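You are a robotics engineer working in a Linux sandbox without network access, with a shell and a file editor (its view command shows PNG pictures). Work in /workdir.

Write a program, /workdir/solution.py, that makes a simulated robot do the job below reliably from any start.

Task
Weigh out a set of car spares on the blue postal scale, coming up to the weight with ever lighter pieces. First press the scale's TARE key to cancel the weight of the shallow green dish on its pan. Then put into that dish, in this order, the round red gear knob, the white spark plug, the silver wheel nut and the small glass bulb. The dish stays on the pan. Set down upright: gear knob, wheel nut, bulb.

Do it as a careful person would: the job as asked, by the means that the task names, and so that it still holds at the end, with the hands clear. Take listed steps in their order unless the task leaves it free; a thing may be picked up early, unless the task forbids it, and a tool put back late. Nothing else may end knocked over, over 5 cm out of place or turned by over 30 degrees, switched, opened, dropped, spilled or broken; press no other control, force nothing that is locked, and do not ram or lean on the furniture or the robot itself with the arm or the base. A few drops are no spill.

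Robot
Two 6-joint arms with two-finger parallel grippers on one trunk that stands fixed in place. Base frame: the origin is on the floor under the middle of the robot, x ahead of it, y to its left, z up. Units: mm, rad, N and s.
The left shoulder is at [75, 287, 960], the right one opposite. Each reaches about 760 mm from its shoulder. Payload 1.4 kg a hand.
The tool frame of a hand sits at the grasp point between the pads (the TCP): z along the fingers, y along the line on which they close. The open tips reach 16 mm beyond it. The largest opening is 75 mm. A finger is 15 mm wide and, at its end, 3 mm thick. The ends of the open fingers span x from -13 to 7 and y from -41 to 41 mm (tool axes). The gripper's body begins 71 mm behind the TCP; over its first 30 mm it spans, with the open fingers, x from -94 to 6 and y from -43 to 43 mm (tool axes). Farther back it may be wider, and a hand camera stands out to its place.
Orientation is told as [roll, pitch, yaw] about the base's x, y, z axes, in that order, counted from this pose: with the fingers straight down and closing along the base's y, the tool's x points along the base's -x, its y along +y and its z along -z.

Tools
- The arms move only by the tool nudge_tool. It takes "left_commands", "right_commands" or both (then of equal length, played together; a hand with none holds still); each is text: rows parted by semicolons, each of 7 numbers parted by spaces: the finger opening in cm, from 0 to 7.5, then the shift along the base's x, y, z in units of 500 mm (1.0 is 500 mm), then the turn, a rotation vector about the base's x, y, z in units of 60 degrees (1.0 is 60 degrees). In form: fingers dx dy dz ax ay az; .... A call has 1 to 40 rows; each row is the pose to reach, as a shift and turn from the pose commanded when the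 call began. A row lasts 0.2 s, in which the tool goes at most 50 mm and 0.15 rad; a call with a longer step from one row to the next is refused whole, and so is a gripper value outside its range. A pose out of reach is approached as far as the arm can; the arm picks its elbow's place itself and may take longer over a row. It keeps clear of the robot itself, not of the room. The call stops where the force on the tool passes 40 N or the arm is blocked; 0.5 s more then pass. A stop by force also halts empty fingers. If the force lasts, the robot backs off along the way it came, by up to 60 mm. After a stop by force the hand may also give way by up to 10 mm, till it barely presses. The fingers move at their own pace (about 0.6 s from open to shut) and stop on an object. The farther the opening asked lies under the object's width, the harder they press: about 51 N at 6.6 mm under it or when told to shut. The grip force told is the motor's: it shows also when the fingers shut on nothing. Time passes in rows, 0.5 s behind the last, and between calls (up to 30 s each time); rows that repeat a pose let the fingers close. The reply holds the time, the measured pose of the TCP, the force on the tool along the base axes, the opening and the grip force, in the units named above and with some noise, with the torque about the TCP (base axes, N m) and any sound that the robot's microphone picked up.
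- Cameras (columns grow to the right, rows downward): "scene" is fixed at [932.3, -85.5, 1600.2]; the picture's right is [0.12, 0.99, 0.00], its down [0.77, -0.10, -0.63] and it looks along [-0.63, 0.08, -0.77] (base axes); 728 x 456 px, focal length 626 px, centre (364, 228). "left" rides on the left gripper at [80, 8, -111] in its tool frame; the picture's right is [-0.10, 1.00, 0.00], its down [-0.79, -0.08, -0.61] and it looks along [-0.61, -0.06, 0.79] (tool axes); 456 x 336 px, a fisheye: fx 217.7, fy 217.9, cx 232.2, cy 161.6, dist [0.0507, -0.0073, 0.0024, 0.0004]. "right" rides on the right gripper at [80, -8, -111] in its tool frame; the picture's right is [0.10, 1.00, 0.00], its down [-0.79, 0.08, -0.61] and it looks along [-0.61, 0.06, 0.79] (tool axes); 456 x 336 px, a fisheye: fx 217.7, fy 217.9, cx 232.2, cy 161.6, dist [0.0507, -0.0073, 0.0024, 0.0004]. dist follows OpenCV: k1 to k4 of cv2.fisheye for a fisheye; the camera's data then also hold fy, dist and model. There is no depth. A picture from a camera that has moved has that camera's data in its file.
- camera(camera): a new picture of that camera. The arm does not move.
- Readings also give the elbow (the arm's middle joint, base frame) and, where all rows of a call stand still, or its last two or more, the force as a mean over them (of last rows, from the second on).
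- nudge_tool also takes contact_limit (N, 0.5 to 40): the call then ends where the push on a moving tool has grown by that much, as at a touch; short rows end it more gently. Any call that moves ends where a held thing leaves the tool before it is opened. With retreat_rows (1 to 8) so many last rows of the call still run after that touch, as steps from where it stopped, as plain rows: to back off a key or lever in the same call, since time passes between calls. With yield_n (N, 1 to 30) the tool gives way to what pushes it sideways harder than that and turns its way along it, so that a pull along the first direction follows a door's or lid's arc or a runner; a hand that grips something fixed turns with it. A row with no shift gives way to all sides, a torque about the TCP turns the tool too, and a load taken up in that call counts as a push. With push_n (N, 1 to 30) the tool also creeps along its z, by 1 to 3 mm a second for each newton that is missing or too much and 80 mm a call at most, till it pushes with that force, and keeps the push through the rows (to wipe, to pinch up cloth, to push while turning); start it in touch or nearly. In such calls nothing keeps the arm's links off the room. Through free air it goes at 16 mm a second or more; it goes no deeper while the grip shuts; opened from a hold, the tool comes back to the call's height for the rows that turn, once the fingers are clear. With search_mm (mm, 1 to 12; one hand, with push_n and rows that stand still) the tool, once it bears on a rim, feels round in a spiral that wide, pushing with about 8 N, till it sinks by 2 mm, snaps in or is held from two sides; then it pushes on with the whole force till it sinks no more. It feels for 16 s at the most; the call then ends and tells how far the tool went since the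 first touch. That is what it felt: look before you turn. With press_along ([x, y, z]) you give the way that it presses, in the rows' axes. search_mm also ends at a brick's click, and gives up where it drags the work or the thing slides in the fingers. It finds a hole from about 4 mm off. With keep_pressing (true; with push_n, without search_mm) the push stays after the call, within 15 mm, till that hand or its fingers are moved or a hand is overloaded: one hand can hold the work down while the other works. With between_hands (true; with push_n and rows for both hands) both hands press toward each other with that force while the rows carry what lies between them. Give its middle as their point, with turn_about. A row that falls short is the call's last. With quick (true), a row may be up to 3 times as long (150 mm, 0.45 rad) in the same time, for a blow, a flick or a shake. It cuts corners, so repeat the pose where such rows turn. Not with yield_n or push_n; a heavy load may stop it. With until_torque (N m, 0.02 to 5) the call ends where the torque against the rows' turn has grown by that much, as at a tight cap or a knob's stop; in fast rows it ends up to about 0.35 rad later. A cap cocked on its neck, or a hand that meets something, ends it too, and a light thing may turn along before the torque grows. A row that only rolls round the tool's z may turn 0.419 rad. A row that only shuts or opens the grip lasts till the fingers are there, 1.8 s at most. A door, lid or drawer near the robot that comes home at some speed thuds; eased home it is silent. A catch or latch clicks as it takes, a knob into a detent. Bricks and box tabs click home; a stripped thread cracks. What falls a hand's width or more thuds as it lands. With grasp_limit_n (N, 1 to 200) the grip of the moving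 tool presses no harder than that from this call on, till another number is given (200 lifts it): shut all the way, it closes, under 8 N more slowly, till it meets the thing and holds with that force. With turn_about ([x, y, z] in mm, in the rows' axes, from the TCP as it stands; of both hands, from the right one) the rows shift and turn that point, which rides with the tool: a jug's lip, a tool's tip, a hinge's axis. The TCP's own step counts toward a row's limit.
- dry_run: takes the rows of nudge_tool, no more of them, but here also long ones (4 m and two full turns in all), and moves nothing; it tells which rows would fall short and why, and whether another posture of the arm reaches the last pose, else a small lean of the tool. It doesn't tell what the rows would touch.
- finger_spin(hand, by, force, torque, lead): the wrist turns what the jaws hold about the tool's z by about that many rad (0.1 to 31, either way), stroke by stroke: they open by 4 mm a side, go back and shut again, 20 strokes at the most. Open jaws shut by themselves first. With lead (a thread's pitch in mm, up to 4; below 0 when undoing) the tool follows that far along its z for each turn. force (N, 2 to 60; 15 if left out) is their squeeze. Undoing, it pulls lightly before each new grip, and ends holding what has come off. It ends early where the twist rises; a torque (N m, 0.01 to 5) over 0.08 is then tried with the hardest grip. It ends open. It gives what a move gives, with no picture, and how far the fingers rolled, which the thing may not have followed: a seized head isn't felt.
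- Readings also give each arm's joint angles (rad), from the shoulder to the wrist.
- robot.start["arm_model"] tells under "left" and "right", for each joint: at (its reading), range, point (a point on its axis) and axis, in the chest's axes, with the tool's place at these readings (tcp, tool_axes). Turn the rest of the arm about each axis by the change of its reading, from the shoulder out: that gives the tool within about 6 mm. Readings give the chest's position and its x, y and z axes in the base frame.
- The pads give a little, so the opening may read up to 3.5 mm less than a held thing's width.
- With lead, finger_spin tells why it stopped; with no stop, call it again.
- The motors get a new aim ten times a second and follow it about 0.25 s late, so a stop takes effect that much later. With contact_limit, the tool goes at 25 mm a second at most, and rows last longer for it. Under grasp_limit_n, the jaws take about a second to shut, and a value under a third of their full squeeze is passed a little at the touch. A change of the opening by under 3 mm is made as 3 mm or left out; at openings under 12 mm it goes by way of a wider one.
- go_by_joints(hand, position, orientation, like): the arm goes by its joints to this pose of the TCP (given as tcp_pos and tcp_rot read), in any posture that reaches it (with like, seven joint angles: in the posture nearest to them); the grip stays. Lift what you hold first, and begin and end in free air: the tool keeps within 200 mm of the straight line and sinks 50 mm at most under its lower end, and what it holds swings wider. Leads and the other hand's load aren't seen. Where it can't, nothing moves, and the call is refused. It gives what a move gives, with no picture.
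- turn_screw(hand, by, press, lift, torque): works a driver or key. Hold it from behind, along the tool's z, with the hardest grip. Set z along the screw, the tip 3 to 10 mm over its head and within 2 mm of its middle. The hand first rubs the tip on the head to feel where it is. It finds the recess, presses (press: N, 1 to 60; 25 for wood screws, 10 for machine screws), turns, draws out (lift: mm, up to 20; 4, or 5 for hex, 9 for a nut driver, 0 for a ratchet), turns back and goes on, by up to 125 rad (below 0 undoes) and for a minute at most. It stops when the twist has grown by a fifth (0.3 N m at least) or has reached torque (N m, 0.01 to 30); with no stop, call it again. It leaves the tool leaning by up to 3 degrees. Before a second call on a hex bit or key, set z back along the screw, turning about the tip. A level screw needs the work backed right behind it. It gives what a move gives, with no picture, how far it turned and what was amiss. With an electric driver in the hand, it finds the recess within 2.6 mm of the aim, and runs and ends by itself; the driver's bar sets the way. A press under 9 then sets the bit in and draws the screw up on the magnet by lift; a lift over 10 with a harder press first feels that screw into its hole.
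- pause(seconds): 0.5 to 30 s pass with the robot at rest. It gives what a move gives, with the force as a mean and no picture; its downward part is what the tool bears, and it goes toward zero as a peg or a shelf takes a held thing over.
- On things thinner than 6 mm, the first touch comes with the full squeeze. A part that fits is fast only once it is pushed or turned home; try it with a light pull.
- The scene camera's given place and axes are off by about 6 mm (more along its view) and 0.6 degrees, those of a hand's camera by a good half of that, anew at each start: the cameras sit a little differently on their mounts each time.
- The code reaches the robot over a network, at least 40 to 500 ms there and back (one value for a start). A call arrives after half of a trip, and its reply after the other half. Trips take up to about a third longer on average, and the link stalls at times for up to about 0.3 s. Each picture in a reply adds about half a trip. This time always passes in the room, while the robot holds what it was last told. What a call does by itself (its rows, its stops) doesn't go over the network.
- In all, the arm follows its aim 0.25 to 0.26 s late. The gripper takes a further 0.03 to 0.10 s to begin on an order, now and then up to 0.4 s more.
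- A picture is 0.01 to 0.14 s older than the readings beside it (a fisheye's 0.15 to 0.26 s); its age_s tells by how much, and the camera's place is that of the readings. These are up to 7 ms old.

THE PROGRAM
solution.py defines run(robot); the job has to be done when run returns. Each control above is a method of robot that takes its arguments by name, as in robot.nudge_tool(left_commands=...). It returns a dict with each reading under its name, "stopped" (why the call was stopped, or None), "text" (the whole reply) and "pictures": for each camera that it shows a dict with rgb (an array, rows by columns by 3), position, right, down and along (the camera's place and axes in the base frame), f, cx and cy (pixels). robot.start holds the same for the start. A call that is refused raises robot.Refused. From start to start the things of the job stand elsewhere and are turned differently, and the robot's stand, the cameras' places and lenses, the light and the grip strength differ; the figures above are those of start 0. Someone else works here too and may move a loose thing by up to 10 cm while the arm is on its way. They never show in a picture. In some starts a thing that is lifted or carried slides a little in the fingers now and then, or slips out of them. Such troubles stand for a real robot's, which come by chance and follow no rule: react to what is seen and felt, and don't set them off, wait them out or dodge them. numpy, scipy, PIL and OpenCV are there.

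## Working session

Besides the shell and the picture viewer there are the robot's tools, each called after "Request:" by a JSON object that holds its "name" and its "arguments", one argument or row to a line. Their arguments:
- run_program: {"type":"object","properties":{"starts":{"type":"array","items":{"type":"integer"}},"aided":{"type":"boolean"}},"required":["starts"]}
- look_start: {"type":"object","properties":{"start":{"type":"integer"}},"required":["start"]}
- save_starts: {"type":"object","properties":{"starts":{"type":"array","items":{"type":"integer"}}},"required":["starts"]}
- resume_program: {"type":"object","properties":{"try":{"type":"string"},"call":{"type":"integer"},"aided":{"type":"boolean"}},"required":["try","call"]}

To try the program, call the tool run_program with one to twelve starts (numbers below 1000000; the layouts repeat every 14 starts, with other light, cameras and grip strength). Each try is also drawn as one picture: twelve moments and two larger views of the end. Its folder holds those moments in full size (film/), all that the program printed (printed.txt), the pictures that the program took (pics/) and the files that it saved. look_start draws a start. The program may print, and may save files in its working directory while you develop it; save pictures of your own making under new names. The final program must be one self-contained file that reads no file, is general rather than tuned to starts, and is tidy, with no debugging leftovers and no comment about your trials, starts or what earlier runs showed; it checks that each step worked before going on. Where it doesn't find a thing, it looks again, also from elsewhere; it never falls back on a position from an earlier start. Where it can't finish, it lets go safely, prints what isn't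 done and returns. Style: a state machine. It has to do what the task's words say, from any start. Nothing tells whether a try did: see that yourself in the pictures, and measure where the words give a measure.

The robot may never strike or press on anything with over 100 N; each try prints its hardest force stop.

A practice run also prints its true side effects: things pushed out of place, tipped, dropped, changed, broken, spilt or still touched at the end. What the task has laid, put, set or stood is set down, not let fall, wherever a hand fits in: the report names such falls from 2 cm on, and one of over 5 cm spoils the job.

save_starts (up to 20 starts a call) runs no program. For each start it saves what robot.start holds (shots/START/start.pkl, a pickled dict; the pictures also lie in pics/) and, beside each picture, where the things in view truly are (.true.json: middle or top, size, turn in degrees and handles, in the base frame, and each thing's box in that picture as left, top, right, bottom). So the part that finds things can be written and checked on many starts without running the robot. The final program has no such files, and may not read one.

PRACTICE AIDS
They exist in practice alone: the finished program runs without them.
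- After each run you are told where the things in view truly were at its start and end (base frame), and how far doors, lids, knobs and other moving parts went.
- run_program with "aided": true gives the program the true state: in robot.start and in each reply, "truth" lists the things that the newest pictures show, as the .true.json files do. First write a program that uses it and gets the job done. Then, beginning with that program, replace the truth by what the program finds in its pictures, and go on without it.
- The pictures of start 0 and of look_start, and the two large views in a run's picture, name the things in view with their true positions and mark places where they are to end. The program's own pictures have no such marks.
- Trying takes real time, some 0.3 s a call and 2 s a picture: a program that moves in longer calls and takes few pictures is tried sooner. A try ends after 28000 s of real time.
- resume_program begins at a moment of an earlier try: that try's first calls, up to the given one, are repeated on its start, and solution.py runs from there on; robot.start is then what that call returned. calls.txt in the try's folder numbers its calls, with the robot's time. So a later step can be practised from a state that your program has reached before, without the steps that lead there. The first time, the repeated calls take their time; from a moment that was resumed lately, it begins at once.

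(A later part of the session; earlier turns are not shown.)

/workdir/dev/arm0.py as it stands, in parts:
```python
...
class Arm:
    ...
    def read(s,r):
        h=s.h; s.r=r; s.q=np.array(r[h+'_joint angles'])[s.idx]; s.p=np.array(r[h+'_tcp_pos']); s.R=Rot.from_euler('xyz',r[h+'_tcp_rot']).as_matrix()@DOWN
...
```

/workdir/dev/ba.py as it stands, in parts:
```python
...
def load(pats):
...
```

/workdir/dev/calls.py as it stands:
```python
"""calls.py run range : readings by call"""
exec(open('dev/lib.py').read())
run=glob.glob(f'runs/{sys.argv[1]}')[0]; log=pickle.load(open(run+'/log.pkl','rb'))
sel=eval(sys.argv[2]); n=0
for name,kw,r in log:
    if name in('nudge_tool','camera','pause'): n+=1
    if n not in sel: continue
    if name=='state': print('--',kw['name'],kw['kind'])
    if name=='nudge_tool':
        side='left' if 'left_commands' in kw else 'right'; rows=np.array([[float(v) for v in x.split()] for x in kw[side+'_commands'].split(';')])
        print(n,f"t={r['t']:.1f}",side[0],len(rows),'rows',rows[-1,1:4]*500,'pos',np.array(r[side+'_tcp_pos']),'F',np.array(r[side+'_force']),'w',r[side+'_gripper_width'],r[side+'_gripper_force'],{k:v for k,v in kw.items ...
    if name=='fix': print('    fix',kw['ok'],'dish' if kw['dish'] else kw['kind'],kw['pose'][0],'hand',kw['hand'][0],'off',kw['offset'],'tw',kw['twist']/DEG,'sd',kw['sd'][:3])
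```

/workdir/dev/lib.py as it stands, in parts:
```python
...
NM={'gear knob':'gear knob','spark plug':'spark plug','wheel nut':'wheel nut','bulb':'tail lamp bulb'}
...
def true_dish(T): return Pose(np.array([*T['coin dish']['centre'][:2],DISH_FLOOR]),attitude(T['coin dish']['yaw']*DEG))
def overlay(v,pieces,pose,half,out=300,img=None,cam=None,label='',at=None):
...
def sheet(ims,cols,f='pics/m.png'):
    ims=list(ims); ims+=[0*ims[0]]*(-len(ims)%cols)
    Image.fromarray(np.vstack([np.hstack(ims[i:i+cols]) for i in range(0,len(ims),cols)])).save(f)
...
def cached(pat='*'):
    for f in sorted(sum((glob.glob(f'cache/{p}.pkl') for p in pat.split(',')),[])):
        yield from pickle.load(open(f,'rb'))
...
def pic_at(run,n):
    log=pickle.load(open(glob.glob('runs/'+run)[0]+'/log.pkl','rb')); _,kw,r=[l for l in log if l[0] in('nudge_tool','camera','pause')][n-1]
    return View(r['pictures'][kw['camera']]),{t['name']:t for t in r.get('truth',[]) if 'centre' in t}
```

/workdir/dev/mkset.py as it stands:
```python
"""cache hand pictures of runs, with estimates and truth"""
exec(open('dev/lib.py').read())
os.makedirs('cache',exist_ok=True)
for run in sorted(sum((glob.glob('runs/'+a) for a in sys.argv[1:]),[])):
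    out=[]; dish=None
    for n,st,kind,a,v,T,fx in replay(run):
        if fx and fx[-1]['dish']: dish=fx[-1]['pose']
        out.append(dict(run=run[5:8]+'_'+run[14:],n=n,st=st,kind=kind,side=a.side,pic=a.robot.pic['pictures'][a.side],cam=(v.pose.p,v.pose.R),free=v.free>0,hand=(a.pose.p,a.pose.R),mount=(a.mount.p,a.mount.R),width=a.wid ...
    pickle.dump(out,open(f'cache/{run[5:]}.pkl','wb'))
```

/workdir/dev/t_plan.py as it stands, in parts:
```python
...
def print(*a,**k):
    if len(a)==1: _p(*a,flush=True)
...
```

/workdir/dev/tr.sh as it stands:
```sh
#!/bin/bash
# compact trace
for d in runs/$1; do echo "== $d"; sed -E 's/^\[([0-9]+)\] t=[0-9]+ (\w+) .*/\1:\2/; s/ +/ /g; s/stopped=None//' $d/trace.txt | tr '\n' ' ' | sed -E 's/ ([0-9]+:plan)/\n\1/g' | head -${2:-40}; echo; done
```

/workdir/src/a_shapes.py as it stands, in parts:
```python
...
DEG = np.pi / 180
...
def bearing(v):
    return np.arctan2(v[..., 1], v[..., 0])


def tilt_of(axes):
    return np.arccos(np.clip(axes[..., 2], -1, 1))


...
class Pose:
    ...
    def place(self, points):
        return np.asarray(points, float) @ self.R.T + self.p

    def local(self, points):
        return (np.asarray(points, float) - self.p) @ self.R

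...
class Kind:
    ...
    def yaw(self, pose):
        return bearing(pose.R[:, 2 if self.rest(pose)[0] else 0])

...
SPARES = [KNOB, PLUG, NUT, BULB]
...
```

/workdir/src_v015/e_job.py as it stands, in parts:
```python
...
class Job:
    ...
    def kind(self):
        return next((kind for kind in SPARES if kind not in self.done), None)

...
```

Request:
{"name": "run_program", "arguments": {
  "starts": [0,3,5,6,13,2,7,11],
  "aided": true
}}

```text
start 0: the program ran to its end; ended at 1132 s after 358 calls; force stops 0; side effects: wheel nut tipped; picture: runs/018_start0/film.png
truly, at the start (base frame, mm): postal scale tare key middle [410.0, -78.0, 809.0], slid to -0.0 (shut 0.0, open 3.0); gear knob middle [457.0, -282.0, 804.0], turned -74.0 degrees; coin dish top [523.0, -21.0, 819.0], turned 1.0 degrees; spark plug middle [524.0, -333.0, 789.0], turned -171.0 degrees; wheel nut middle [382.0, 277.0, 793.0], turned -122.0 degrees; tail lamp bulb middle [504.0, 308.0, 790.0], turned 75.0 degrees; postal scale middle [495.0, -22.0, 798.0], turned -89.0 degrees; coin dish middle [523.0, -21.0, 822.0], turned 1.0 degrees; rubber stamp middle [670.0, -128.0, 819.0], turned -89.0 degrees
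truly, at the end (base frame, mm): postal scale tare key middle [410.0, -78.0, 809.0], slid to -0.0 (shut 0.0, open 3.0); gear knob middle [576.0, 9.0, 844.0], turned -112.0 degrees; coin dish top [523.0, -21.0, 819.0], turned 1.0 degrees; spark plug middle [491.0, -30.0, 827.0], turned 75.0 degrees; wheel nut middle [454.0, -15.0, 830.0], turned -147.0 degrees; tail lamp bulb middle [504.0, 308.0, 790.0], turned 75.0 degrees; envelope middle [685.0, 323.0, 782.0], turned -93.0 degrees; postal scale middle [495.0, -22.0, 798.0], turned -89.0 degrees; coin dish middle [523.0, -21.0, 822.0], turned 1.0 degrees; rubber stamp middle [670.0, -128.0, 819.0], turned -89.0 degrees
truly, parts that move: postal scale tare key slides from 0 (shut) to 3 (open) mm: -0 at the start, -0 to 3 on the way, -0 at the end; postage meter print key slides from 0 (shut) to 3 (open) mm: -0 at the start, -0 to -0 on the way, -0 at the end; postage meter rate key slides from 0 (shut) to 3 (open) mm: -0 at the start, -0 to -0 on the way, -0 at the end
carry: test drop at z 854
carry: test drop at z 846
carry: stopped in row 7 (right hand): the held thing left the tool; the commanded pose is now the measured one
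descend: the spark plug is not where it was
descend: the spark plug is not where it was
descend: the spark plug is not where it was
descend: the spark plug is not where it was
carry: stopped in row 4 (right hand): the held thing left the tool; the commanded pose is now the measured one
carry: test drop at z 828
set_down: the left hand came down on something
approach: the wheel nut is not where it was
descend: a finger came down on something
approach: the wheel nut is not where it was
Giving up: too many tries to get at the wheel nut
Not done: wheel nut, bulb

start 3: the program ran to its end; ended at 473 s after 215 calls; force stops 0; side effects: bulb1 tipped; picture: runs/018_start3/film.png
truly, at the start (base frame, mm): postal scale tare key middle [453.0, -86.0, 809.0], slid to -0.0 (shut 0.0, open 3.0); gear knob middle [485.0, -282.0, 804.0], turned -46.0 degrees; coin dish top [562.0, -22.0, 819.0], turned 5.0 degrees; spark plug middle [627.0, -232.0, 789.0], turned 67.0 degrees; wheel nut middle [429.0, 262.0, 793.0], turned -2.0 degrees; tail lamp bulb middle [515.0, 219.0, 790.0], turned -17.0 degrees; postal scale middle [534.0, -24.0, 798.0], turned -85.0 degrees; coin dish middle [562.0, -22.0, 822.0], turned 5.0 degrees
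truly, at the end (base frame, mm): postal scale tare key middle [453.0, -86.0, 809.0], slid to -0.0 (shut 0.0, open 3.0); gear knob middle [618.0, -5.0, 844.0], turned -16.0 degrees; coin dish top [562.0, -22.0, 819.0], turned 5.0 degrees; spark plug middle [556.0, -41.0, 829.0], turned 80.0 degrees; wheel nut middle [562.0, -4.0, 833.0], turned -15.0 degrees; tail lamp bulb middle [521.0, -2.0, 829.0], turned -155.0 degrees; postal scale middle [534.0, -24.0, 798.0], turned -85.0 degrees; coin dish middle [562.0, -22.0, 822.0], turned 5.0 degrees; envelope middle [702.0, 331.0, 782.0], turned -89.0 degrees
truly, parts that move: postal scale tare key slides from 0 (shut) to 3 (open) mm: -0 at the start, -0 to 3 on the way, -0 at the end; postage meter print key slides from 0 (shut) to 3 (open) mm: -0 at the start, -0 to -0 on the way, -0 at the end; postage meter rate key slides from 0 (shut) to 3 (open) mm: -0 at the start, -0 to -0 on the way, -0 at the end
carry: test drop at z 828
carry: test drop at z 863
carry: test drop at z 822
carry: test drop at z 820
Done.

start 5: the program ran to its end; ended at 607 s after 235 calls; force stops 0; side effects: wheel nut tipped; wheel nut was dropped, not set down; wheel nut was let fall 6 cm into its place; picture: runs/018_start5/film.png
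truly, at the start (base frame, mm): postal scale tare key middle [492.0, -54.0, 809.0], slid to -0.0 (shut 0.0, open 3.0); gear knob middle [640.0, -182.0, 804.0], turned -45.0 degrees; coin dish top [601.0, 12.0, 819.0], turned 5.0 degrees; spark plug middle [534.0, -292.0, 789.0], turned -154.0 degrees; wheel nut middle [521.0, 242.0, 793.0], turned -18.0 degrees; tail lamp bulb middle [548.0, 168.0, 790.0], turned -127.0 degrees; postal scale middle [573.0, 9.0, 798.0], turned -85.0 degrees; coin dish middle [601.0, 12.0, 822.0], turned 5.0 degrees
truly, at the end (base frame, mm): postal scale tare key middle [492.0, -54.0, 809.0], slid to -0.0 (shut 0.0, open 3.0); gear knob middle [632.0, -13.0, 844.0], turned -30.0 degrees; coin dish top [601.0, 12.0, 819.0], turned 5.0 degrees; spark plug middle [614.0, 39.0, 827.0], turned 152.0 degrees; wheel nut middle [611.0, 163.0, 790.0], turned -60.0 degrees; tail lamp bulb middle [548.0, 168.0, 790.0], turned -127.0 degrees; postal scale middle [573.0, 9.0, 798.0], turned -85.0 degrees
truly, parts that move: postal scale tare key slides from 0 (shut) to 3 (open) mm: -0 at the start, -0 to 3 on the way, -0 at the end; postage meter print key slides from 0 (shut) to 3 (open) mm: -0 at the start, -0 to -0 on the way, -0 at the end
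carry: test drop at z 838
recover: stopped in row 5 (right hand): the held thing left the tool; the commanded pose is now the measured one
carry: test drop at z 882
descend: the spark plug is not where it was
carry: test drop at z 872
Giving up: too many tries to plan for the wheel nut
Not done: wheel nut, bulb

start 6: the program ran to its end; ended at 649 s after 216 calls; force stops 1, the hardest at 41 N; side effects: gear knob tipped; gear knob on the floor; coin dish was pushed out of place; spark plug was dropped, not set down; spark plug was let fall 7 cm into its place; picture: runs/018_start6/film.png
truly, at the start (base frame, mm): postal scale tare key middle [402.0, -47.0, 809.0], slid to -0.0 (shut 0.0, open 3.0); gear knob middle [453.0, -233.0, 804.0], turned -2.0 degrees; coin dish top [511.0, 18.0, 819.0], turned 5.0 degrees; spark plug middle [555.0, -200.0, 789.0], turned 170.0 degrees; wheel nut middle [430.0, 162.0, 793.0], turned 72.0 degrees; tail lamp bulb middle [394.0, 325.0, 790.0], turned -15.0 degrees; postal scale middle [484.0, 15.0, 798.0], turned -85.0 degrees; coin dish middle [511.0, 18.0, 822.0], turned 5.0 degrees; rubber stamp middle [665.0, -80.0, 819.0], turned -85.0 degrees; envelope middle [674.0, 111.0, 782.0], turned -83.0 degrees
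truly, at the end (base frame, mm): postal scale tare key middle [402.0, -47.0, 808.0], slid to -0.0 (shut 0.0, open 3.0); coin dish top [552.0, -116.0, 805.0], turned 5.0 degrees; spark plug middle [588.0, -203.0, 794.0], turned -85.0 degrees; wheel nut middle [430.0, 162.0, 793.0], turned 72.0 degrees; tail lamp bulb middle [394.0, 325.0, 790.0], turned -15.0 degrees; coin dish middle [552.0, -117.0, 807.0], turned 5.0 degrees; rubber stamp middle [665.0, -80.0, 819.0], turned -85.0 degrees; postal scale middle [484.0, 16.0, 798.0], turned -85.0 degrees; report middle [781.0, -271.0, 782.0], turned -83.0 degrees; envelope middle [674.0, 111.0, 782.0], turned -83.0 degrees
truly, parts that move: postal scale tare key slides from 0 (shut) to 3 (open) mm: -0 at the start, -0 to 3 on the way, -0 at the end; postage meter print key slides from 0 (shut) to 3 (open) mm: -0 at the start, -0 to -0 on the way, -0 at the end; postage meter rate key slides from 0 (shut) to 3 (open) mm: -0 at the start, -0 to -0 on the way, -0 at the end
carry: test drop at z 830
set_down: the right hand came down on something
carry: test drop at z 881
approach: the spark plug is not where it was
approach: the spark plug is not where it was
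approach: the spark plug is not where it was
set_down: the dish is not where it was
set_down: the dish is not where it was
set_down: the dish is not where it was
set_down: the dish is not where it was
set_down: a pose is out of the left arm's reach
carry: a pose is out of the left arm's reach
carry: a pose is out of the left arm's reach
carry: a pose is out of the left arm's reach
carry: a pose is out of the left arm's reach
carry: a pose is out of the left arm's reach
carry: a pose is out of the left arm's reach
carry: a pose is out of the left arm's reach
carry: a pose is out of the left arm's reach
carry: a pose is out of the left arm's reach
carry: a pose is out of the left arm's reach
carry: a pose is out of the left arm's reach
carry: a pose is out of the left arm's reach
carry: a pose is out of the left arm's reach
carry: a pose is out of the left arm's reach
recover: the left arm fell short
carry: a pose is out of the left arm's reach
carry: a pose is out of the left arm's reach
recover: the left arm fell short
carry: a pose is out of the left arm's reach
recover: the left arm fell short
carry: a pose is out of the left arm's reach
recover: the left arm fell short
recover: the left arm fell short
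recover: stopped in row 11 (left hand): the force on the tool passed its limit at 41 N (the readings are from after the stop); the commanded pose is now the measured one
carry: a pose is out of the left arm's reach
carry: a pose is out of the left arm's reach
Giving up: too many tries to recover
finish: a pose is out of the left arm's reach
Not done: spark plug, wheel nut, bulb

start 13: the program ran to its end; ended at 654 s after 197 calls; force stops 0; side effects: wheel nut tipped; wheel nut was let fall 3 cm into its place; picture: runs/018_start13/film.png
truly, at the start (base frame, mm): postal scale tare key middle [437.0, -99.0, 809.0], slid to -0.0 (shut 0.0, open 3.0); gear knob middle [396.0, -328.0, 804.0], turned 21.0 degrees; coin dish top [554.0, -49.0, 819.0], turned -2.0 degrees; spark plug middle [613.0, -364.0, 789.0], turned 17.0 degrees; wheel nut middle [548.0, 99.0, 793.0], turned -42.0 degrees; tail lamp bulb middle [625.0, 228.0, 790.0], turned -42.0 degrees; postal scale middle [526.0, -47.0, 798.0], turned -92.0 degrees; coin dish middle [554.0, -49.0, 822.0], turned -2.0 degrees; rubber stamp middle [694.0, -165.0, 819.0], turned -92.0 degrees
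truly, at the end (base frame, mm): postal scale tare key middle [437.0, -99.0, 809.0], slid to -0.0 (shut 0.0, open 3.0); gear knob middle [505.0, -72.0, 844.0], turned 67.0 degrees; coin dish top [554.0, -49.0, 819.0], turned -2.0 degrees; spark plug middle [587.0, -59.0, 829.0], turned 135.0 degrees; wheel nut middle [568.0, 88.0, 790.0], turned -103.0 degrees; tail lamp bulb middle [625.0, 228.0, 790.0], turned -42.0 degrees; postal scale middle [526.0, -47.0, 798.0], turned -92.0 degrees; coin dish middle [554.0, -49.0, 822.0], turned -2.0 degrees; rubber stamp middle [694.0, -165.0, 819.0], turned -92.0 degrees
truly, parts that move: postal scale tare key slides from 0 (shut) to 3 (open) mm: -0 at the start, -0 to 3 on the way, -0 at the end; postage meter print key slides from 0 (shut) to 3 (open) mm: -0 at the start, -0 to -0 on the way, -0 at the end
carry: test drop at z 852
carry: test drop at z 822
carry: test drop at z 849
approach: the wheel nut is not where it was
approach: the wheel nut is not where it was
approach: the wheel nut is not where it was
Giving up: too many tries to find the wheel nut
Not done: wheel nut, bulb

start 2: the program ran to its end; ended at 648 s after 186 calls; force stops 0; side effects: wheel nut tipped; picture: runs/018_start2/film.png
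truly, at the start (base frame, mm): postal scale tare key middle [475.0, -63.0, 809.0], slid to -0.0 (shut 0.0, open 3.0); gear knob middle [552.0, -313.0, 804.0], turned 3.0 degrees; coin dish top [587.0, -5.0, 819.0], turned 1.0 degrees; spark plug middle [606.0, -154.0, 789.0], turned -39.0 degrees; wheel nut middle [511.0, 272.0, 793.0], turned -51.0 degrees; tail lamp bulb middle [567.0, 138.0, 790.0], turned 25.0 degrees; postal scale middle [560.0, -6.0, 798.0], turned -89.0 degrees; coin dish middle [587.0, -5.0, 822.0], turned 1.0 degrees
truly, at the end (base frame, mm): postal scale tare key middle [475.0, -63.0, 808.0], slid to -0.0 (shut 0.0, open 3.0); gear knob middle [647.0, 25.0, 844.0], turned -34.0 degrees; coin dish top [587.0, -5.0, 819.0], turned 1.0 degrees; spark plug middle [583.0, -21.0, 829.0], turned -90.0 degrees; wheel nut middle [609.0, 77.0, 826.0], turned -137.0 degrees; tail lamp bulb middle [567.0, 138.0, 790.0], turned 25.0 degrees; postal scale middle [560.0, -6.0, 798.0], turned -89.0 degrees; coin dish middle [587.0, -5.0, 822.0], turned 1.0 degrees
truly, parts that move: postal scale tare key slides from 0 (shut) to 3 (open) mm: -0 at the start, -0 to 3 on the way, -0 at the end; postage meter print key slides from 0 (shut) to 3 (open) mm: -0 at the start, -0 to -0 on the way, -0 at the end; postage meter rate key slides from 0 (shut) to 3 (open) mm: -0 at the start, -0 to -0 on the way, -0 at the end
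carry: test drop at z 866
carry: test drop at z 817
carry: test drop at z 875
approach: the wheel nut is not where it was
Giving up: too many tries to find the wheel nut
Not done: wheel nut, bulb

start 7: the program ran to its end; ended at 379 s after 116 calls; force stops 0; side effects: spark plug was dropped, not set down; spark plug was let fall 6 cm into its place; picture: runs/018_start7/film.png
truly, at the start (base frame, mm): postal scale tare key middle [441.0, -77.0, 809.0], slid to -0.0 (shut 0.0, open 3.0); gear knob middle [412.0, -175.0, 804.0], turned -161.0 degrees; coin dish top [560.0, -33.0, 819.0], turned -6.0 degrees; spark plug middle [474.0, -318.0, 789.0], turned 101.0 degrees; wheel nut middle [540.0, 139.0, 793.0], turned -98.0 degrees; tail lamp bulb middle [511.0, 195.0, 790.0], turned 174.0 degrees; postal scale middle [533.0, -31.0, 798.0], turned -96.0 degrees; coin dish middle [560.0, -33.0, 822.0], turned -6.0 degrees; rubber stamp middle [693.0, -157.0, 819.0], turned -96.0 degrees
truly, at the end (base frame, mm): postal scale tare key middle [441.0, -77.0, 808.0], slid to -0.0 (shut 0.0, open 3.0); gear knob middle [606.0, -6.0, 844.0], turned -60.0 degrees; coin dish top [560.0, -33.0, 819.0], turned -6.0 degrees; spark plug middle [540.0, -148.0, 787.0], turned -113.0 degrees; wheel nut middle [540.0, 139.0, 793.0], turned -98.0 degrees; tail lamp bulb middle [511.0, 195.0, 790.0], turned 174.0 degrees; postal scale middle [533.0, -31.0, 798.0], turned -96.0 degrees; coin dish middle [560.0, -33.0, 822.0], turned -6.0 degrees
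truly, parts that move: postal scale tare key slides from 0 (shut) to 3 (open) mm: -0 at the start, -0 to 2.9 on the way, -0 at the end
carry: test drop at z 888
carry: test drop at z 884
Giving up: too many tries to get at the spark plug
Not done: spark plug, wheel nut, bulb

start 11: the program ran to its end; ended at 493 s after 205 calls; force stops 0; side effects: none; picture: runs/018_start11/film.png
truly, at the start (base frame, mm): postal scale tare key middle [438.0, -24.0, 809.0], slid to -0.0 (shut 0.0, open 3.0); gear knob middle [412.0, -253.0, 804.0], turned 70.0 degrees; coin dish top [549.0, 36.0, 819.0], turned 3.0 degrees; spark plug middle [607.0, -190.0, 789.0], turned 49.0 degrees; wheel nut middle [428.0, 322.0, 793.0], turned 92.0 degrees; tail lamp bulb middle [592.0, 274.0, 790.0], turned -103.0 degrees; postal scale middle [522.0, 35.0, 798.0], turned -87.0 degrees; coin dish middle [549.0, 36.0, 822.0], turned 3.0 degrees; rubber stamp middle [699.0, -67.0, 819.0], turned -87.0 degrees
truly, at the end (base frame, mm): postal scale tare key middle [438.0, -24.0, 809.0], slid to -0.0 (shut 0.0, open 3.0); gear knob middle [594.0, 63.0, 844.0], turned 144.0 degrees; coin dish top [549.0, 36.0, 819.0], turned 3.0 degrees; spark plug middle [548.0, 7.0, 829.0], turned 90.0 degrees; wheel nut middle [497.0, 33.0, 833.0], turned 150.0 degrees; tail lamp bulb middle [535.0, 58.0, 830.0], turned -105.0 degrees; postal scale middle [522.0, 35.0, 798.0], turned -87.0 degrees; coin dish middle [549.0, 36.0, 822.0], turned 3.0 degrees; envelope middle [703.0, 384.0, 782.0], turned -91.0 degrees
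truly, parts that move: postal scale tare key slides from 0 (shut) to 3 (open) mm: -0 at the start, -0 to 3 on the way, -0 at the end; postage meter print key slides from 0 (shut) to 3 (open) mm: -0 at the start, -0 to -0 on the way, -0 at the end; postage meter rate key slides from 0 (shut) to 3 (open) mm: -0 at the start, -0 to -0 on the way, -0 at the end
carry: test drop at z 841
carry: test drop at z 821
carry: test drop at z 874
carry: test drop at z 858
Done.
```

```bash
cd /workdir && export OMP_NUM_THREADS=1 && python3 dev/mkset.py '018*'; python3 dev/rep.py '018*start0'; dev/tr.sh '018*start0' 40 | sed -E 's/fit (0\.[0-9]+|None) fit (0\.[0-9]+|None) fit (0\.[0-9]+|None) fit (0\.[0-9]+|None)/\3 \4/g' | cut -c1-330 | tail -n +4
```

```text
018_start0 [54 29]t0 [-32  -8]t90 [-69   7]t90 [-13 329]t0 minfit 0.39 mindish 0.58 plans 28 grips 9 Not done: wheel nut, bulb
  25-32 survey/knob: knob [ 558 -215  802  -64  103] d[101  67]
  47-58 inspect/knob: knob [421 157 799 -54  68] d[-137  372]
  100-107 survey/plug: plug [ 566 -237  787   30   90] d[42 96]
  117-123 survey/plug: plug [ 562 -196  787  111   90] d[-4 41]
  202-207 survey/plug: plug [ 563 -195  787   68   90] d[1 1]
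  220-224 set_down/plug: plug [ 493  -26  877 -146   92] d[-70 169]
  224-226 set_down/plug: plug [ 493  -28  848 -135   90] d[ 0 -2]
  226-233 inspect/plug: plug [491 -30 827  54  90] d[-2 -2]
  251-258 survey/ nut:  nut [ 402  267  793 -138    0] d[ 20 -10]
  277-279 set_down/ nut: plug [491 -30 827 132  90] d[0 0]
  279-286 set_down/ nut: plug [491 -30 827  70  90] d[0 0]
  288-295 inspect/ nut:  nut [ 454  -15  830 -147   90] d[-19  11]
32:plan  r h41 l8 r-7 o75 [ 557. -204. 802.]>h45 l45 c1/17 at [-90. 180. -18.] 32:approach fit 0.78 34:descend fit 0.74 miss  fit 0.73 miss [1.4 0.3 4.4] fit 0.71 miss [0.3 2. 2.7] 47:close width 42.1 48:aim  r >h45 l45 r2 c1/18 at [-90. 180. -19.] 48:carry 50:set_down rest [2.5 4.1 4.2] 57:inspect fit 0.76 58:survey 0.7 0.55
60:plan  l h18 l-15 o75 [423. 176. 802.]>h-30 l49 r14 c3/7 at [55. 30. 31.] 60:approach dish 0.85
62:plan  l h18 l-15 r-7 o75 [423. 176. 802.]>h-30 l48 r10 c4/6 at [55. 30. 31.] 62:approach fit 0.81 64:descend fit 0.79 miss  fit 0.75 miss [1.1 1. 0.9] 72:close width 41.3 73:aim  l >h-30 l49 r12 c4/6 at [55. 30. 30.] 73:carry 76:set_down dish 0.66 dish 0.58 rest [ 2.5 -0.9 3.5] 85:inspect fit 0.74 86:survey 0.7 0.58
88:plan  r h-80 l15 o46 [ 516. -311. 789.]>h45 l15 c1/1 at [-33. -10. 9.] 88:approach fit 0.74 90:descend fit 0.66 miss  fit 0.61 miss [1.5 0.3 1.4] 100:close width 14.6 101:aim  r >h0 l15 c1/1 at [-22. -20. 9.] 101:carry carry: test drop at z 846 104:recover 105:survey 0.63 0.58
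107:plan  r h-60 l15 o46 [ 553. -217. 789.]>h0 l15 c1/2 at [-11. -20. 9.] 107:approach fit 0.67 109:descend fit 0.55 miss  fit 0.46 miss [0.3 2.8 1.3] 117:close width 17.0 118:aim  r >h0 l14 c1/1 at [-22. -20. 9.] 118:carry   carry: stopped in row 7 (right hand): the held thing left the tool; the commanded pose is now the measur
123:plan  r h-43 l15 o46 [ 547. -178. 789.]>h0 l15 c1/1 at [-11. -20. 9.] 123:approach fit 0.66 125:descend fit 0.54 miss  fit None descend: the spark plug is not where it was 136:recover 137:survey 0.63 0.58
139:plan  r h-43 l15 o46 [ 546. -178. 789.]>h0 l15 c5/5 at [-22. -20. 9.] 139:approach fit 0.65 141:descend fit 0.51 miss  fit None descend: the spark plug is not where it was 149:recover 150:survey 0.59 0.58
152:plan  r h-43 l15 o46 [ 546. -178. 789.]>h0 l15 c9/9 at [-22. -20. 9.] 152:approach fit 0.67 154:descend fit 0.56 miss  fit None descend: the spark plug is not where it was 165:recover 166:survey 0.55 0.58
168:plan  r h-43 l15 o46 [ 546. -178. 789.]>h0 l15 c13/13 at [-22. -20. 9.] 168:approach fit 0.66 170:descend fit 0.57 miss  fit 0.45 miss [0.7 4.9 1.7] fit None descend: the spark plug is not where it was 184:recover 185:survey 0.51 0.58
187:plan  r h-43 l0 r7 o46 [ 546. -178. 789.]>h45 l8 c3/12 at [-44. -20. 10.] 187:approach fit 0.65 189:descend fit 0.62 miss  fit 0.49 miss [3.1 2.5 1.8] fit 0.5 miss [2.5 2.8 2.3] 202:close width 17.0 203:aim  r >h45 l8 c3/12 at [-44. -20. 10.] 203:carry   carry: stopped in row 4 (right hand): the held thing left the tool; the
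207:plan  r h-43 l0 r7 o46 [ 548. -178. 789.]>h45 l8 c4/13 at [-44. -20. 10.] 207:approach fit 0.69 209:descend fit 0.6 miss  fit 0.44 miss [1. 2.2 1.6] 220:close width 17.0 221:aim  r >h45 l8 c4/12 at [-44. -20. 10.] 221:carry 223:set_down dish 0.97 dish 0.93 rest [1.4 1.3 0.6] 232:inspect fit 0.61 233:survey 0.45 0.58
235:plan  l h-2 l15 o50 [375. 282. 789.]>h-45 l15 c0/1 at [-44. 20. 9.] 235:approach fit 0.56 237:descend fit 0.55 miss  fit 0.52 miss [1.1 8.4 1.5] fit 0.54 miss [0. 2.2 1.6] 251:close width 19.4 252:aim  l >h-45 l15 c0/0 at [-44. 20. 9.] 252:carry carry: test drop at z 828 255:recover 256:survey 0.46 0.54
258:plan  l h-18 l15 o50 [394. 272. 789.]>h-45 l15 c0/1 at [-44. 20. 9.] 258:approach fit 0.54 260:descend fit 0.53 miss  fit 0.56 miss [2.4 4.5 1.4] fit 0.58 miss [1.1 0.5 1.2] 273:close width 19.4 274:aim  l >h-45 l15 c0/1 at [-44. 20. 9.] 274:carry 276:set_down dish 0.96 dish 0.94 set_down: the left hand came down on somethin
297:plan 297:seek fit 0.54 299:survey 0.46 None
301:plan  l h-59 l38 o50 [444. -15. 830.]>h60 l-38 c11/33 at [-90. 180. -28.] 301:approach fit 0.43 303:descend fit 0.46
307:plan  l h-80 l15 r14 o41 [445. -26. 830.]>h-105 l15 c34/71 at [-90. 180. -29.] 307:approach fit 0.56
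309:plan  r h-54 l38 o50 [443. -14. 830.]>h-75 l-38 c19/36 at [ 0. -20. 12.] 309:approach fit 0.43
312:plan  l h-76 l38 o50 [444. -16. 830.]>h-75 l-38 c9/31 at [-90. 360. -28.] 312:approach fit 0.56
315:plan  l h-60 l38 o50 [444. -18. 830.]>h60 l-38 c14/36 at [-90. 180. -28.] 315:approach fit 0.46 317:descend fit 0.47
321:plan  r h-80 l-24 r21 o41 [445. -32. 830.]>h15 l48 c58/77 at [11. 30. 12.] 321:approach fit 0.54
324:plan 324:seek fit 0.47 327:survey 0.46 None
329:plan  r h-49 l38 o50 [442. -10. 830.]>h-75 l-38 c17/35 at [ 0. -20. 12.] 329:approach fit None approach: the wheel nut is not where it was 331:recover 331:survey 0.46 None
333:plan 333:seek fit 0.44 335:survey 0.46 None
337:plan  r h-57 l7 o50 [442. 2. 830.]>h15 l8 c6/39 at [ -50. -180. -28.] 337:approach fit 0.52 339:descend fit 0.56 miss  descend: a finger came down on something 347:recover 348:survey 0.45 0.4
350:plan  l h-51 l45 r-7 o33 [454. -10. 830.]>h60 l-38 c30/47 at [-90. 180. -30.] 350:approach fit None approach: the wheel nut is not where it was 352:recover 352:survey 0.46 None
354:plan 354:seek fit 0.52 356:survey 0.45 None
358:plan Giving up: too many tries to get at the wheel nut 358:finish Not done: wheel nut, bulb 
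```

```bash
cd /workdir && export OMP_NUM_THREADS=1 && python3 dev/calls.py '018*start0' 'range(275,296)' | cut -c1-170; python3 dev/show.py '018*start0' '[117,136,149,277,279,286,288,295,303]' 3 1
```

```text
275 t=766.3 l 4 rows [11.7 -1.3 25.6] pos [411.7 266.2 816.2] F [ 4.3 -0.9 -3.1] w 19.4 14.6  
276 t=770.0 l 15 rows [  68.5 -269.4   54.7] pos [483.5  -2.4 880.9] F [-4.6  4.6 -1. ] w 19.4 14.6  
-- set_down wheel nut
    fix True dish [512.4 -14.6 820. ] hand [469.4  12.3 881.2] off [-14.1  14.7   0.3] tw [ 0.   0.5 -2.3] sd [0.7 0.8 0.6]
278 t=772.2 l 5 rows [ -1.   -7.2 -28.9] pos [486.  -11.  856.7] F [-7.7  5.9  0.7] w 19.4 14.0  
    fix True dish [512.4 -14.6 820. ] hand [472.5   3.3 857. ] off [-13.5  14.3   0.3] tw [-0.1  0.4 -2.3] sd [0.6 0.6 0.4]
280 t=773.8 l 2 rows [-1.6 -1.4  6.5] pos [485.4 -11.8 857.3] F [ 4.3 -2.1  1.7] w 19.4 14.8  
281 t=775.2 l 3 rows [ -6.1   4.1 -20.9] pos [485.3 -12.  856.1] F [ 4.9 -2.   8. ] w 19.4 14.9  
-- recover wheel nut
282 t=777.2 l 6 rows [ 6.4 -4.8 44.2] pos [481.2 -11.  869.4] F [ 6.4 -4.2 -0.7] w 19.4 14.1  
283 t=778.5 l 3 rows [ 1.9 -1.4 16.8] pos [482.2 -13.3 884.9] F [ 5.5 -4.4 -0.3] w 19.4 14.9  
-- aim wheel nut
-- carry wheel nut
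284 t=780.9 l 4 rows [ 1.8 -1.3 20.1] pos [484.5 -14.4 906.6] F [ 4.2 -2.8  0.6] w 19.4 14.6  
285 t=784.7 l 15 rows [-12.  -17.9 -20.9] pos [474.9 -33.1 898.4] F [-0.6  0.5  0.2] w 19.4 14.6  
-- set_down wheel nut
    fix True dish [512.4 -14.6 820. ] hand [460.9 -19.3 897.9] off [-14.   13.8  -0.5] tw [-0.2  0.3 -2.2] sd [0.6 0.8 0.4]
287 t=787.0 l 5 rows [ -0.1   6.5 -27.7] pos [473.9 -29.1 873.2] F [-0.3  0.9  1.5] w 19.4 13.9  
    fix True dish [512.4 -14.6 820. ] hand [459.1 -17.  872.9] off [-14.8  12.1  -0.3] tw [-0.2  0.3 -2.1] sd [0.6 0.7 0.3]
289 t=788.7 l 2 rows [-1.5  2.1 -9.1] pos [471.6 -26.4 861.8] F [ 5.5 -6.1  1.4] w 19.4 14.8  
290 t=790.6 l 6 rows [-1.1  0.9 -6.8] pos [470.8 -25.9 857.3] F [-0.5  0.4  1.6] w 19.4 14.5  
291 t=792.2 l 4 rows [-1.2  1.  -7. ] pos [471.  -25.7 857. ] F [ 5.3 -4.1  6. ] w 19.4 14.6  
292 t=793.3 l 2 rows [ 0.9 -1.8 11.4] pos [471.  -25.8 857.6] F [ 6.1 -5.6  1.9] w 19.4 14.9  
293 t=795.8 l 3 rows [0. 0. 0.] pos [470.6 -26.8 857.6] F [ 0.4  0.2 -0.2] w 34.3 0.1  
294 t=797.9 l 7 rows [ 6.4 -5.1 55. ] pos [475.2 -29.9 898.9] F [ 2.2 -1.5 -2.4] w 34.3 0.1  
-- inspect wheel nut
-- survey wheel nut
```

View /workdir/pics/m.png

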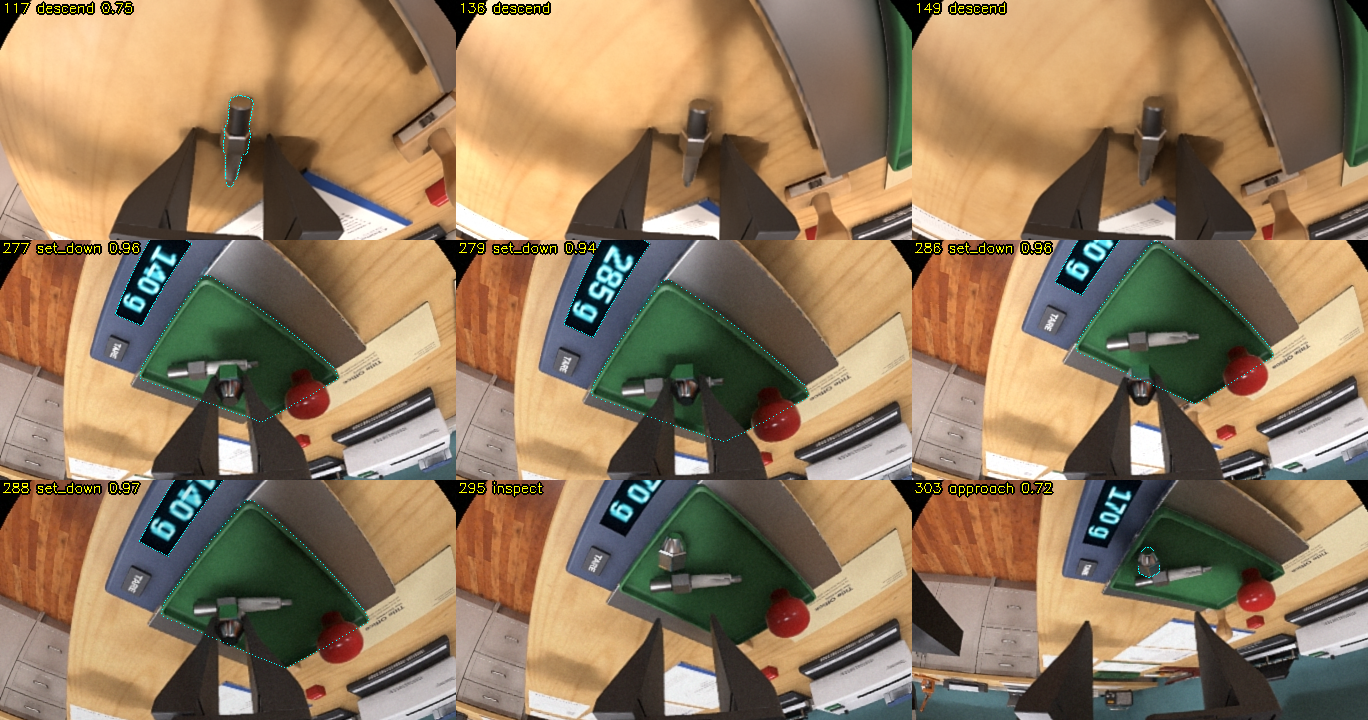

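```bash
cd /workdir && export OMP_NUM_THREADS=1 && cat > dev/belief.py <<'E'
"""belief.py run kind [lo hi]: believed and true place, in the dish's frame"""
exec(open('dev/lib.py').read())
run=glob.glob('runs/'+sys.argv[1])[0]; kind=[k for k in SPARES if sys.argv[2] in k.name][0]; lo,hi=map(int,sys.argv[3:5]) if len(sys.argv)>3 else (0,9999)
n=0; last=None; dish=None; t=None; D=None
for nm,kw,r in pickle.load(open(run+'/log.pkl','rb')):
    if nm in('nudge_tool','camera','pause'): n+=1
    if nm in('camera','start'):
        T={t['name']:t for t in r.get('truth',[]) if 'centre' in t}; t=T.get(NM[kind.name],t)
        if 'coin dish' in T: D=true_dish(T)
    if nm=='state': st=kw['name']
    if nm=='fix' and kw['dish']: dish=Pose(*kw['pose'])
    if nm=='things' and dish:
        b=kw.get(kind.name); s='-'
        if b: P=Pose(*b); s=f"{dish.local(P.place([0,0,sum(kind.ends)/2])).round().astype(int)} y{kind.yaw(P)/DEG:.0f} t{tilt_of(P.R[:,2])/DEG:.0f}"
        if t: s+=f" true {D.local(t['centre']).round().astype(int)} y{t['yaw']:.0f} t{t['tilt']}"
        if s!=last and lo<=n<=hi: print(n,st,s)
        last=s
E
python3 dev/belief.py '018*start0' plug 215 300;  python3 dev/belief.py '018*start0' nut 290 360
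```

```text
220 descend [  40 -172  -31] y135 t90 true [  37 -175  -33] y68 t90
221 close - true [  37 -175  -33] y68 t90
232 set_down [-34 -11   9] y-135 t90 true [-30  -6  28] y-135 t90
233 inspect [-32 -11   9] y-133 t90 true [-32  -8   7] y54 t90
283 recover [-32 -11   9] y-133 t90 true [-32  -8   7] y132 t90
294 set_down [-32 -11   9] y-133 t90 true [-32  -8   7] y70 t90
295 inspect [-32 -11   9] y-133 t90 true [-32  -8   7] y75 t90
294 set_down [-55   1  13] y-45 t0 true [-50  -4  43] y-165 t7
295 inspect [-67   8  10] y138 t90 true [-69   7  10] y-147 t90
297 plan - true [-69   7  10] y-147 t90
299 seek [-71   5  10] y121 t90 true [-69   7  10] y-147 t90
303 approach [-68   2  10] y120 t90 true [-69   7  10] y-147 t90
307 descend [-67 -14  10] y-80 t90 true [-69   7  10] y-147 t90
309 approach [-71   6  10] y126 t90 true [-69   7  10] y-147 t90
312 approach [-69   4  10] y104 t90 true [-69   7  10] y-147 t90
315 approach [-71   2  10] y120 t90 true [-69   7  10] y-147 t90
317 approach [-70   2  10] y118 t90 true [-69   7  10] y-147 t90
321 descend [-67 -20  10] y-80 t90 true [-69   7  10] y-147 t90
324 approach [-68  19  10] y128 t90 true [-69   7  10] y-147 t90
324 plan - true [-69   7  10] y-147 t90
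327 seek [-72   9  10] y130 t90 true [-69   7  10] y-147 t90
331 recover - true [-69   7  10] y-147 t90
335 seek [-72  21  10] y123 t90 true [-69   7  10] y-147 t90
339 approach [-72  19  10] y130 t90 true [-69   7  10] y-147 t90
348 recover [-72  19  10] y128 t90 true [-69   7  10] y-147 t90
350 survey [-61   9  10] y129 t90 true [-69   7  10] y-147 t90
352 recover - true [-69   7  10] y-147 t90
356 seek [-74  25  10] y3 t90 true [-69   7  10] y-147 t90
```

```bash
cd /workdir && export OMP_NUM_THREADS=1 && cat > dev/t9.py <<'E'
exec(open('dev/lib.py').read())
ims=[]
for c in cached('018_start0'):
    if c['n'] in(226,233,277,279,286,288,295):
        D=true_dish(c['T']); E=Pose(*c['dish']); print(c['n'],'hand',E.local(c['hand'][0]),'dishyaw',round(bearing(E.R[:,0])/DEG),[(k[-4:],D.local(t['centre']).round(),t['yaw'],t['tilt'],t['foot_top_z']) for k,t in c['T'].items() if k in('wheel nut','spark plug')])
for n in(235,297):
    v,T=pic_at('018_start0',n); ims.append(overlay(v,None,true_dish(T),70,500))
sheet(ims,2)
E
python3 dev/t9.py
```

```text
226 hand [-43.6 -20.3  37.8] dishyaw 1 [('plug', array([-30.,  -6.,  28.]), -135.0, 90, [834.0, 861.0]), (' nut', array([-136.,  300.,  -27.]), -122.0, 0, [780.0, 806.0])]
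233 hand [-36.7 -17.1  61.6] dishyaw 1 [('plug', array([-32.,  -8.,   7.]), 54.0, 90, [820.0, 835.0]), (' nut', array([-136.,  300.,  -27.]), -122.0, 0, [780.0, 806.0])]
277 hand [-42.4  27.9  61.2] dishyaw 1 [('plug', array([-32.,  -8.,   7.]), 54.0, 90, [820.0, 835.0]), (' nut', array([-39.,  23.,  50.]), -165.0, 10, [855.0, 886.0])]
279 hand [-39.5  18.7  37. ] dishyaw 1 [('plug', array([-32.,  -8.,   7.]), 132.0, 90, [820.0, 835.0]), (' nut', array([-37.,  15.,  27.]), -165.0, 7, [832.0, 861.0])]
286 hand [-51.6  -3.6  77.9] dishyaw 1 [('plug', array([-32.,  -8.,   7.]), 70.0, 90, [820.0, 835.0]), (' nut', array([-47.,  -7.,  67.]), -165.0, 10, [872.0, 903.0])]
288 hand [-53.4  -1.3  52.9] dishyaw 1 [('plug', array([-32.,  -8.,   7.]), 70.0, 90, [820.0, 835.0]), (' nut', array([-50.,  -4.,  43.]), -165.0, 7, [848.0, 877.0])]
295 hand [-52.1  -2.1  78.6] dishyaw 1 [('plug', array([-32.,  -8.,   7.]), 75.0, 90, [820.0, 835.0]), (' nut', array([-69.,   7.,  10.]), -147.0, 90, [815.0, 845.0])]
```

View /workdir/pics/m.png

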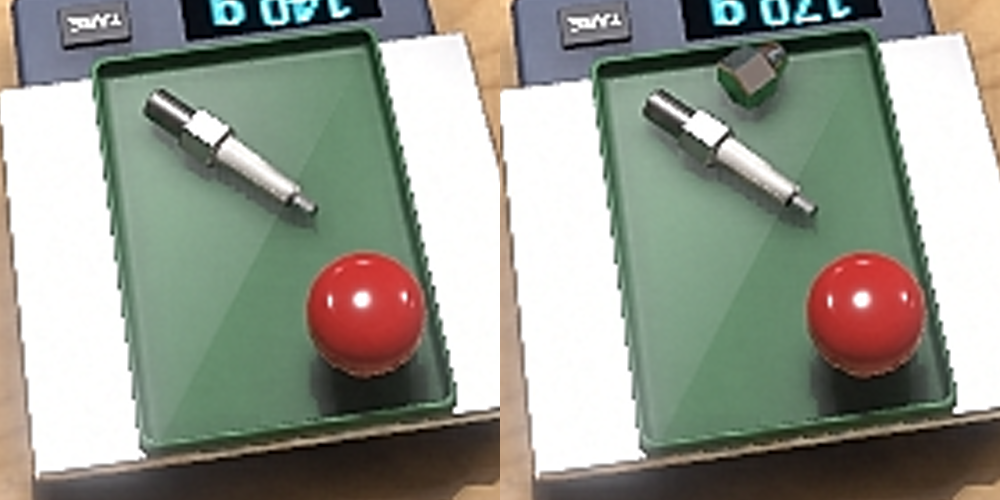

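```bash
cd /workdir && export OMP_NUM_THREADS=1 && t(){ dev/tr.sh "$1" 60 | sed -E 's/fit (0\.[0-9]+|None) fit (0\.[0-9]+|None) fit (0\.[0-9]+|None) fit (0\.[0-9]+|None)/\3 \4/g' | cut -c1-$4 | sed -n "$2,$3p"; }; python3 dev/rep.py '018*start6'; t '018*start6' 4 10 330; python3 dev/belief.py '018*start6' plug 60 130
```

```text
018_start6 [-1538   937]t103 [ 25 -68]t15 [-73 168]t0 [-92 333]t0 minfit 0.39 mindish 0.0 plans 15 grips 3 Not done: spark plug, wheel nut, bulb
  17-20 descend/knob: knob [ 522 -179  804   -3    0] d[69 54]
  69-76 survey/plug: plug [546 -58 825  95   0] d[ -9 142]
  133-139 set_down/plug: knob [457  30 885  20  12] d[-2 48]
  133-139 set_down/plug: dish [516  55 869  -1  12] d[ 5 37]
  139-143 set_down/plug: knob [-1051   610    22   128   103] d[-1508   580]
  139-143 set_down/plug: plug [547 -11 894  87  17] d[6 1]
  139-143 set_down/plug: dish [524  55 875  -1  18] d[8 0]
  143-147 set_down/plug: knob [-1108   774    22     7   103] d[-57 164]
  143-147 set_down/plug: plug [546  -9 889  88  17] d[-1  2]
  143-147 set_down/plug: dish [522  58 871  -1  17] d[-2  3]
  147-151 set_down/plug: dish [521  57 873   0  17] d[-1 -1]
  151-155 set_down/plug: dish [520   3 854   6  15] d[ -1 -54]
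21:plan  r h-0 l15 o75 [ 523. -182. 810.]>h30 l15 c0/0 at [-44. 10. 30.] 21:approach fit 0.89 23:descend fit 0.93 miss  fit 0.91 miss [0.5 1. 0.9] 31:close width 42.9 32:aim  r >h15 l16 c0/2 at [-55. 10. 30.] 32:carry carry: test drop at z 830 34:recover 35:aim  r >h15 l16 c0/2 at [-55. 10. 30.] 35:carry 37:set_down dish 0.96 di
59:plan  r h80 l30 o46 [ 554. -190. 789.]>h0 l30 c3/5 at [ 33. -30. 9.] 59:approach fit 0.69 61:descend fit 0.73 miss  fit 0.69 miss [1.3 1.3 1.2] 69:close width 14.5 70:aim  r >h0 l30 c3/4 at [ 33. -20. 9.] 70:carry carry: test drop at z 881 73:recover 74:survey None 0.55
76:plan 76:seek fit 0.46 78:survey 0.39 0.56
80:plan  l h-81 l15 r7 o37 [396. -53. 813.]>h0 l15 c12/15 at [-11. 30. 9.] 80:approach dish 0.86
82:plan  l h-81 l15 r7 o37 [396. -53. 813.]>h0 l15 c12/15 at [-11. 30. 9.] 82:approach fit None approach: the spark plug is not where it was 84:recover 84:survey None 0.57
86:plan 86:seek fit 0.43 88:survey 0.39 0.57
90:plan  l h-80 l15 r7 o37 [396. -53. 813.]>h0 l15 c12/15 at [-11. 30. 9.] 90:approach fit None approach: the spark plug is not where it was 92:recover 92:survey None 0.56
61 approach [  26 -218  -31] y81 t90 true [  25 -221  -31] y170 t0
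70 close - true [  25 -221  -31] y170 t0
76 survey - true [ 28 -79   5] y95 t0
78 seek [-43  74   5] y-170 t90 true [ 28 -79   5] y95 t0
80 survey [-119  -47   -7] y-81 t90 true [ 28 -79   5] y95 t0
84 recover - true [ 28 -79   5] y95 t0
88 seek [-62  75   5] y1 t90 true [ 28 -79   5] y95 t0
90 survey [-119  -47   -7] y-80 t90 true [ 28 -79   5] y95 t0
92 recover - true [ 28 -79   5] y95 t0
96 seek [-67  76   5] y2 t90 true [ 28 -79   5] y95 t0
98 survey [-119  -47   -7] y-81 t90 true [ 28 -79   5] y95 t0
100 recover - true [ 28 -79   5] y95 t0
116 seek [ 25 -77   5] y6 t90 true [ 28 -79   5] y95 t0
120 approach [ 25 -77   5] y5 t90 true [ 28 -79   5] y95 t0
```

```bash
cd /workdir && export OMP_NUM_THREADS=1 && dev/tr.sh '018*start6' 60 | grep -E '^11[0-9]:plan' | cut -c1-600; python3 dev/calls.py '018*start6' 'range(121,140)' | cut -c1-130;  python3 dev/show.py '018*start6' '[78,116,120,123,133,139]' 3 1
```

```text
110:plan 110:seek fit None 112:survey fit 0.75 fit 0.67 fit None fit 0.56
114:plan 114:seek fit 0.59 116:survey fit 0.77 fit 0.67 fit 0.49 fit 0.56
118:plan  l h6 l45 o46 [552. -59. 825.]>h0 l45 c17/20 at [ 33. -30. 9.] 118:approach fit 0.59 120:descend fit 0.57 miss  fit 0.57 miss [1.6 4.6 2. ] fit 0.49 miss [0.4 0.1 2. ] 133:close width 17.5 134:aim  l >h0 l46 c17/20 at [ 33. -20. 9.] 134:carry 138:set_down dish 0.0 set_down: the dish is not where it was 139:recover 140:aim  l >h0 l46 c17/20 at [ 33. -20. 9.] 140:carry  ['heard: thud']  ['heard: thud, thud, thud'] 142:set_down dish 0.3 set_down: the dish is not where it was 143:recover 144:aim  l >h0 l46 c17/20 at [ 33. -20. 9.] 144:carry 146:set_down dish 0.3 set_down: the dish is not 
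121 t=406.3 l 3 rows [0. 0. 0.] pos [519.8 -68.3 910.4] F [-5.4  6.  -0.5] w 45.9 0.1  
122 t=408.5 l 8 rows [ 35.8   4.8 -52.5] pos [555.3 -64.1 861.6] F [-0.4 -0.7  0.7] w 45.9 0.1  
    fix True spark plug [552.3 -58.5 825. ] hand [549.6 -61.7 854.5] off [-5.7  2.4 -7.1] tw [-0.5  0.7  2. ] sd [5.  3.7 1.4]
124 t=412.1 l 2 rows [ -1.9   2.7 -11. ] pos [553.4 -60.9 848.8] F [-3.5  2.8  0.6] w 45.9 0.0  
125 t=413.9 l 6 rows [ -1.6   1.4 -10.5] pos [552.6 -60.8 843.3] F [-0.7  0.1  1.4] w 45.9 0.1  
126 t=415.3 l 4 rows [-1.1  1.  -7. ] pos [552.3 -60.8 841.2] F [-3.7  4.   2.5] w 45.9 0.1  
127 t=416.3 l 2 rows [ 1.2 -3.6 13.4] pos [552.2 -61.1 841.9] F [-1.2  1.6  0.5] w 45.9 0.0  
    fix True spark plug [551.8 -58.6 825. ] hand [550.5 -58.2 834.3] off [-1.7  2.9 -7.6] tw [-0.4  0.9  1.9] sd [4.2 3.6 0.6]
129 t=420.2 l 3 rows [-4.  -2.9 16.6] pos [546.6 -60.6 844.7] F [ 4.8 -4.8 -0.1] w 45.9 0.0  
130 t=422.0 l 6 rows [ -2.9   2.7 -20.2] pos [546.1 -60.4 842. ] F [-3.3  3.2  0.6] w 45.9 0.0  
131 t=423.4 l 4 rows [-1.1  1.  -7. ] pos [546.3 -61.  840.8] F [-9.9 10.1  2.3] w 45.9 0.5  
132 t=424.4 l 2 rows [ 2.5 -1.1 13. ] pos [547.2 -61.1 842.3] F [ 2.1 -2.1  1.1] w 45.9 0.1  
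    fix True spark plug [551.8 -58.6 825. ] hand [545.8 -56.8 834.3] off [-1.4  4.3 -8. ] tw [-0.5  0.4  1.6] sd [4.1 3.6 0.5]
-- close spark plug
134 t=433.0 l 3 rows [0. 0. 0.] pos [547.4 -59.6 842.1] F [ 2.3 -2.8  0.7] w 17.5 18.9 {'grasp_limit_n': 20} 
-- aim spark plug
-- carry spark plug
135 t=438.4 l 4 rows [ 3.8 -3.5 28.8] pos [544.6 -57.4 844.2] F [-2.8  3.7 -3.9] w 17.5 20.2  
136 t=439.6 l 3 rows [ 2.2 -2.  18.1] pos [545.6 -59.7 854.5] F [ 6.3 -4.  -4.6] w 17.5 20.2  
137 t=440.6 l 2 rows [ 0.9 -0.8  7.6] pos [546.3 -61.4 864.5] F [ 9.8 -9.5 -4.4] w 17.5 20.4  
138 t=444.6 l 17 rows [-0.8 54.1 20.5] pos [544.2 -11.9 903.3] F [ 4.  -5.8 -1.5] w 17.5 20.2  
-- set_down spark plug
    fix False dish [509.6  14.6 820. ] hand [542.8  -7.6 895.3] off [-1.4  4.3 -8. ] tw [-0.5  0.4  1.6] sd [4.1 3.6 0.5]
-- recover spark plug
```

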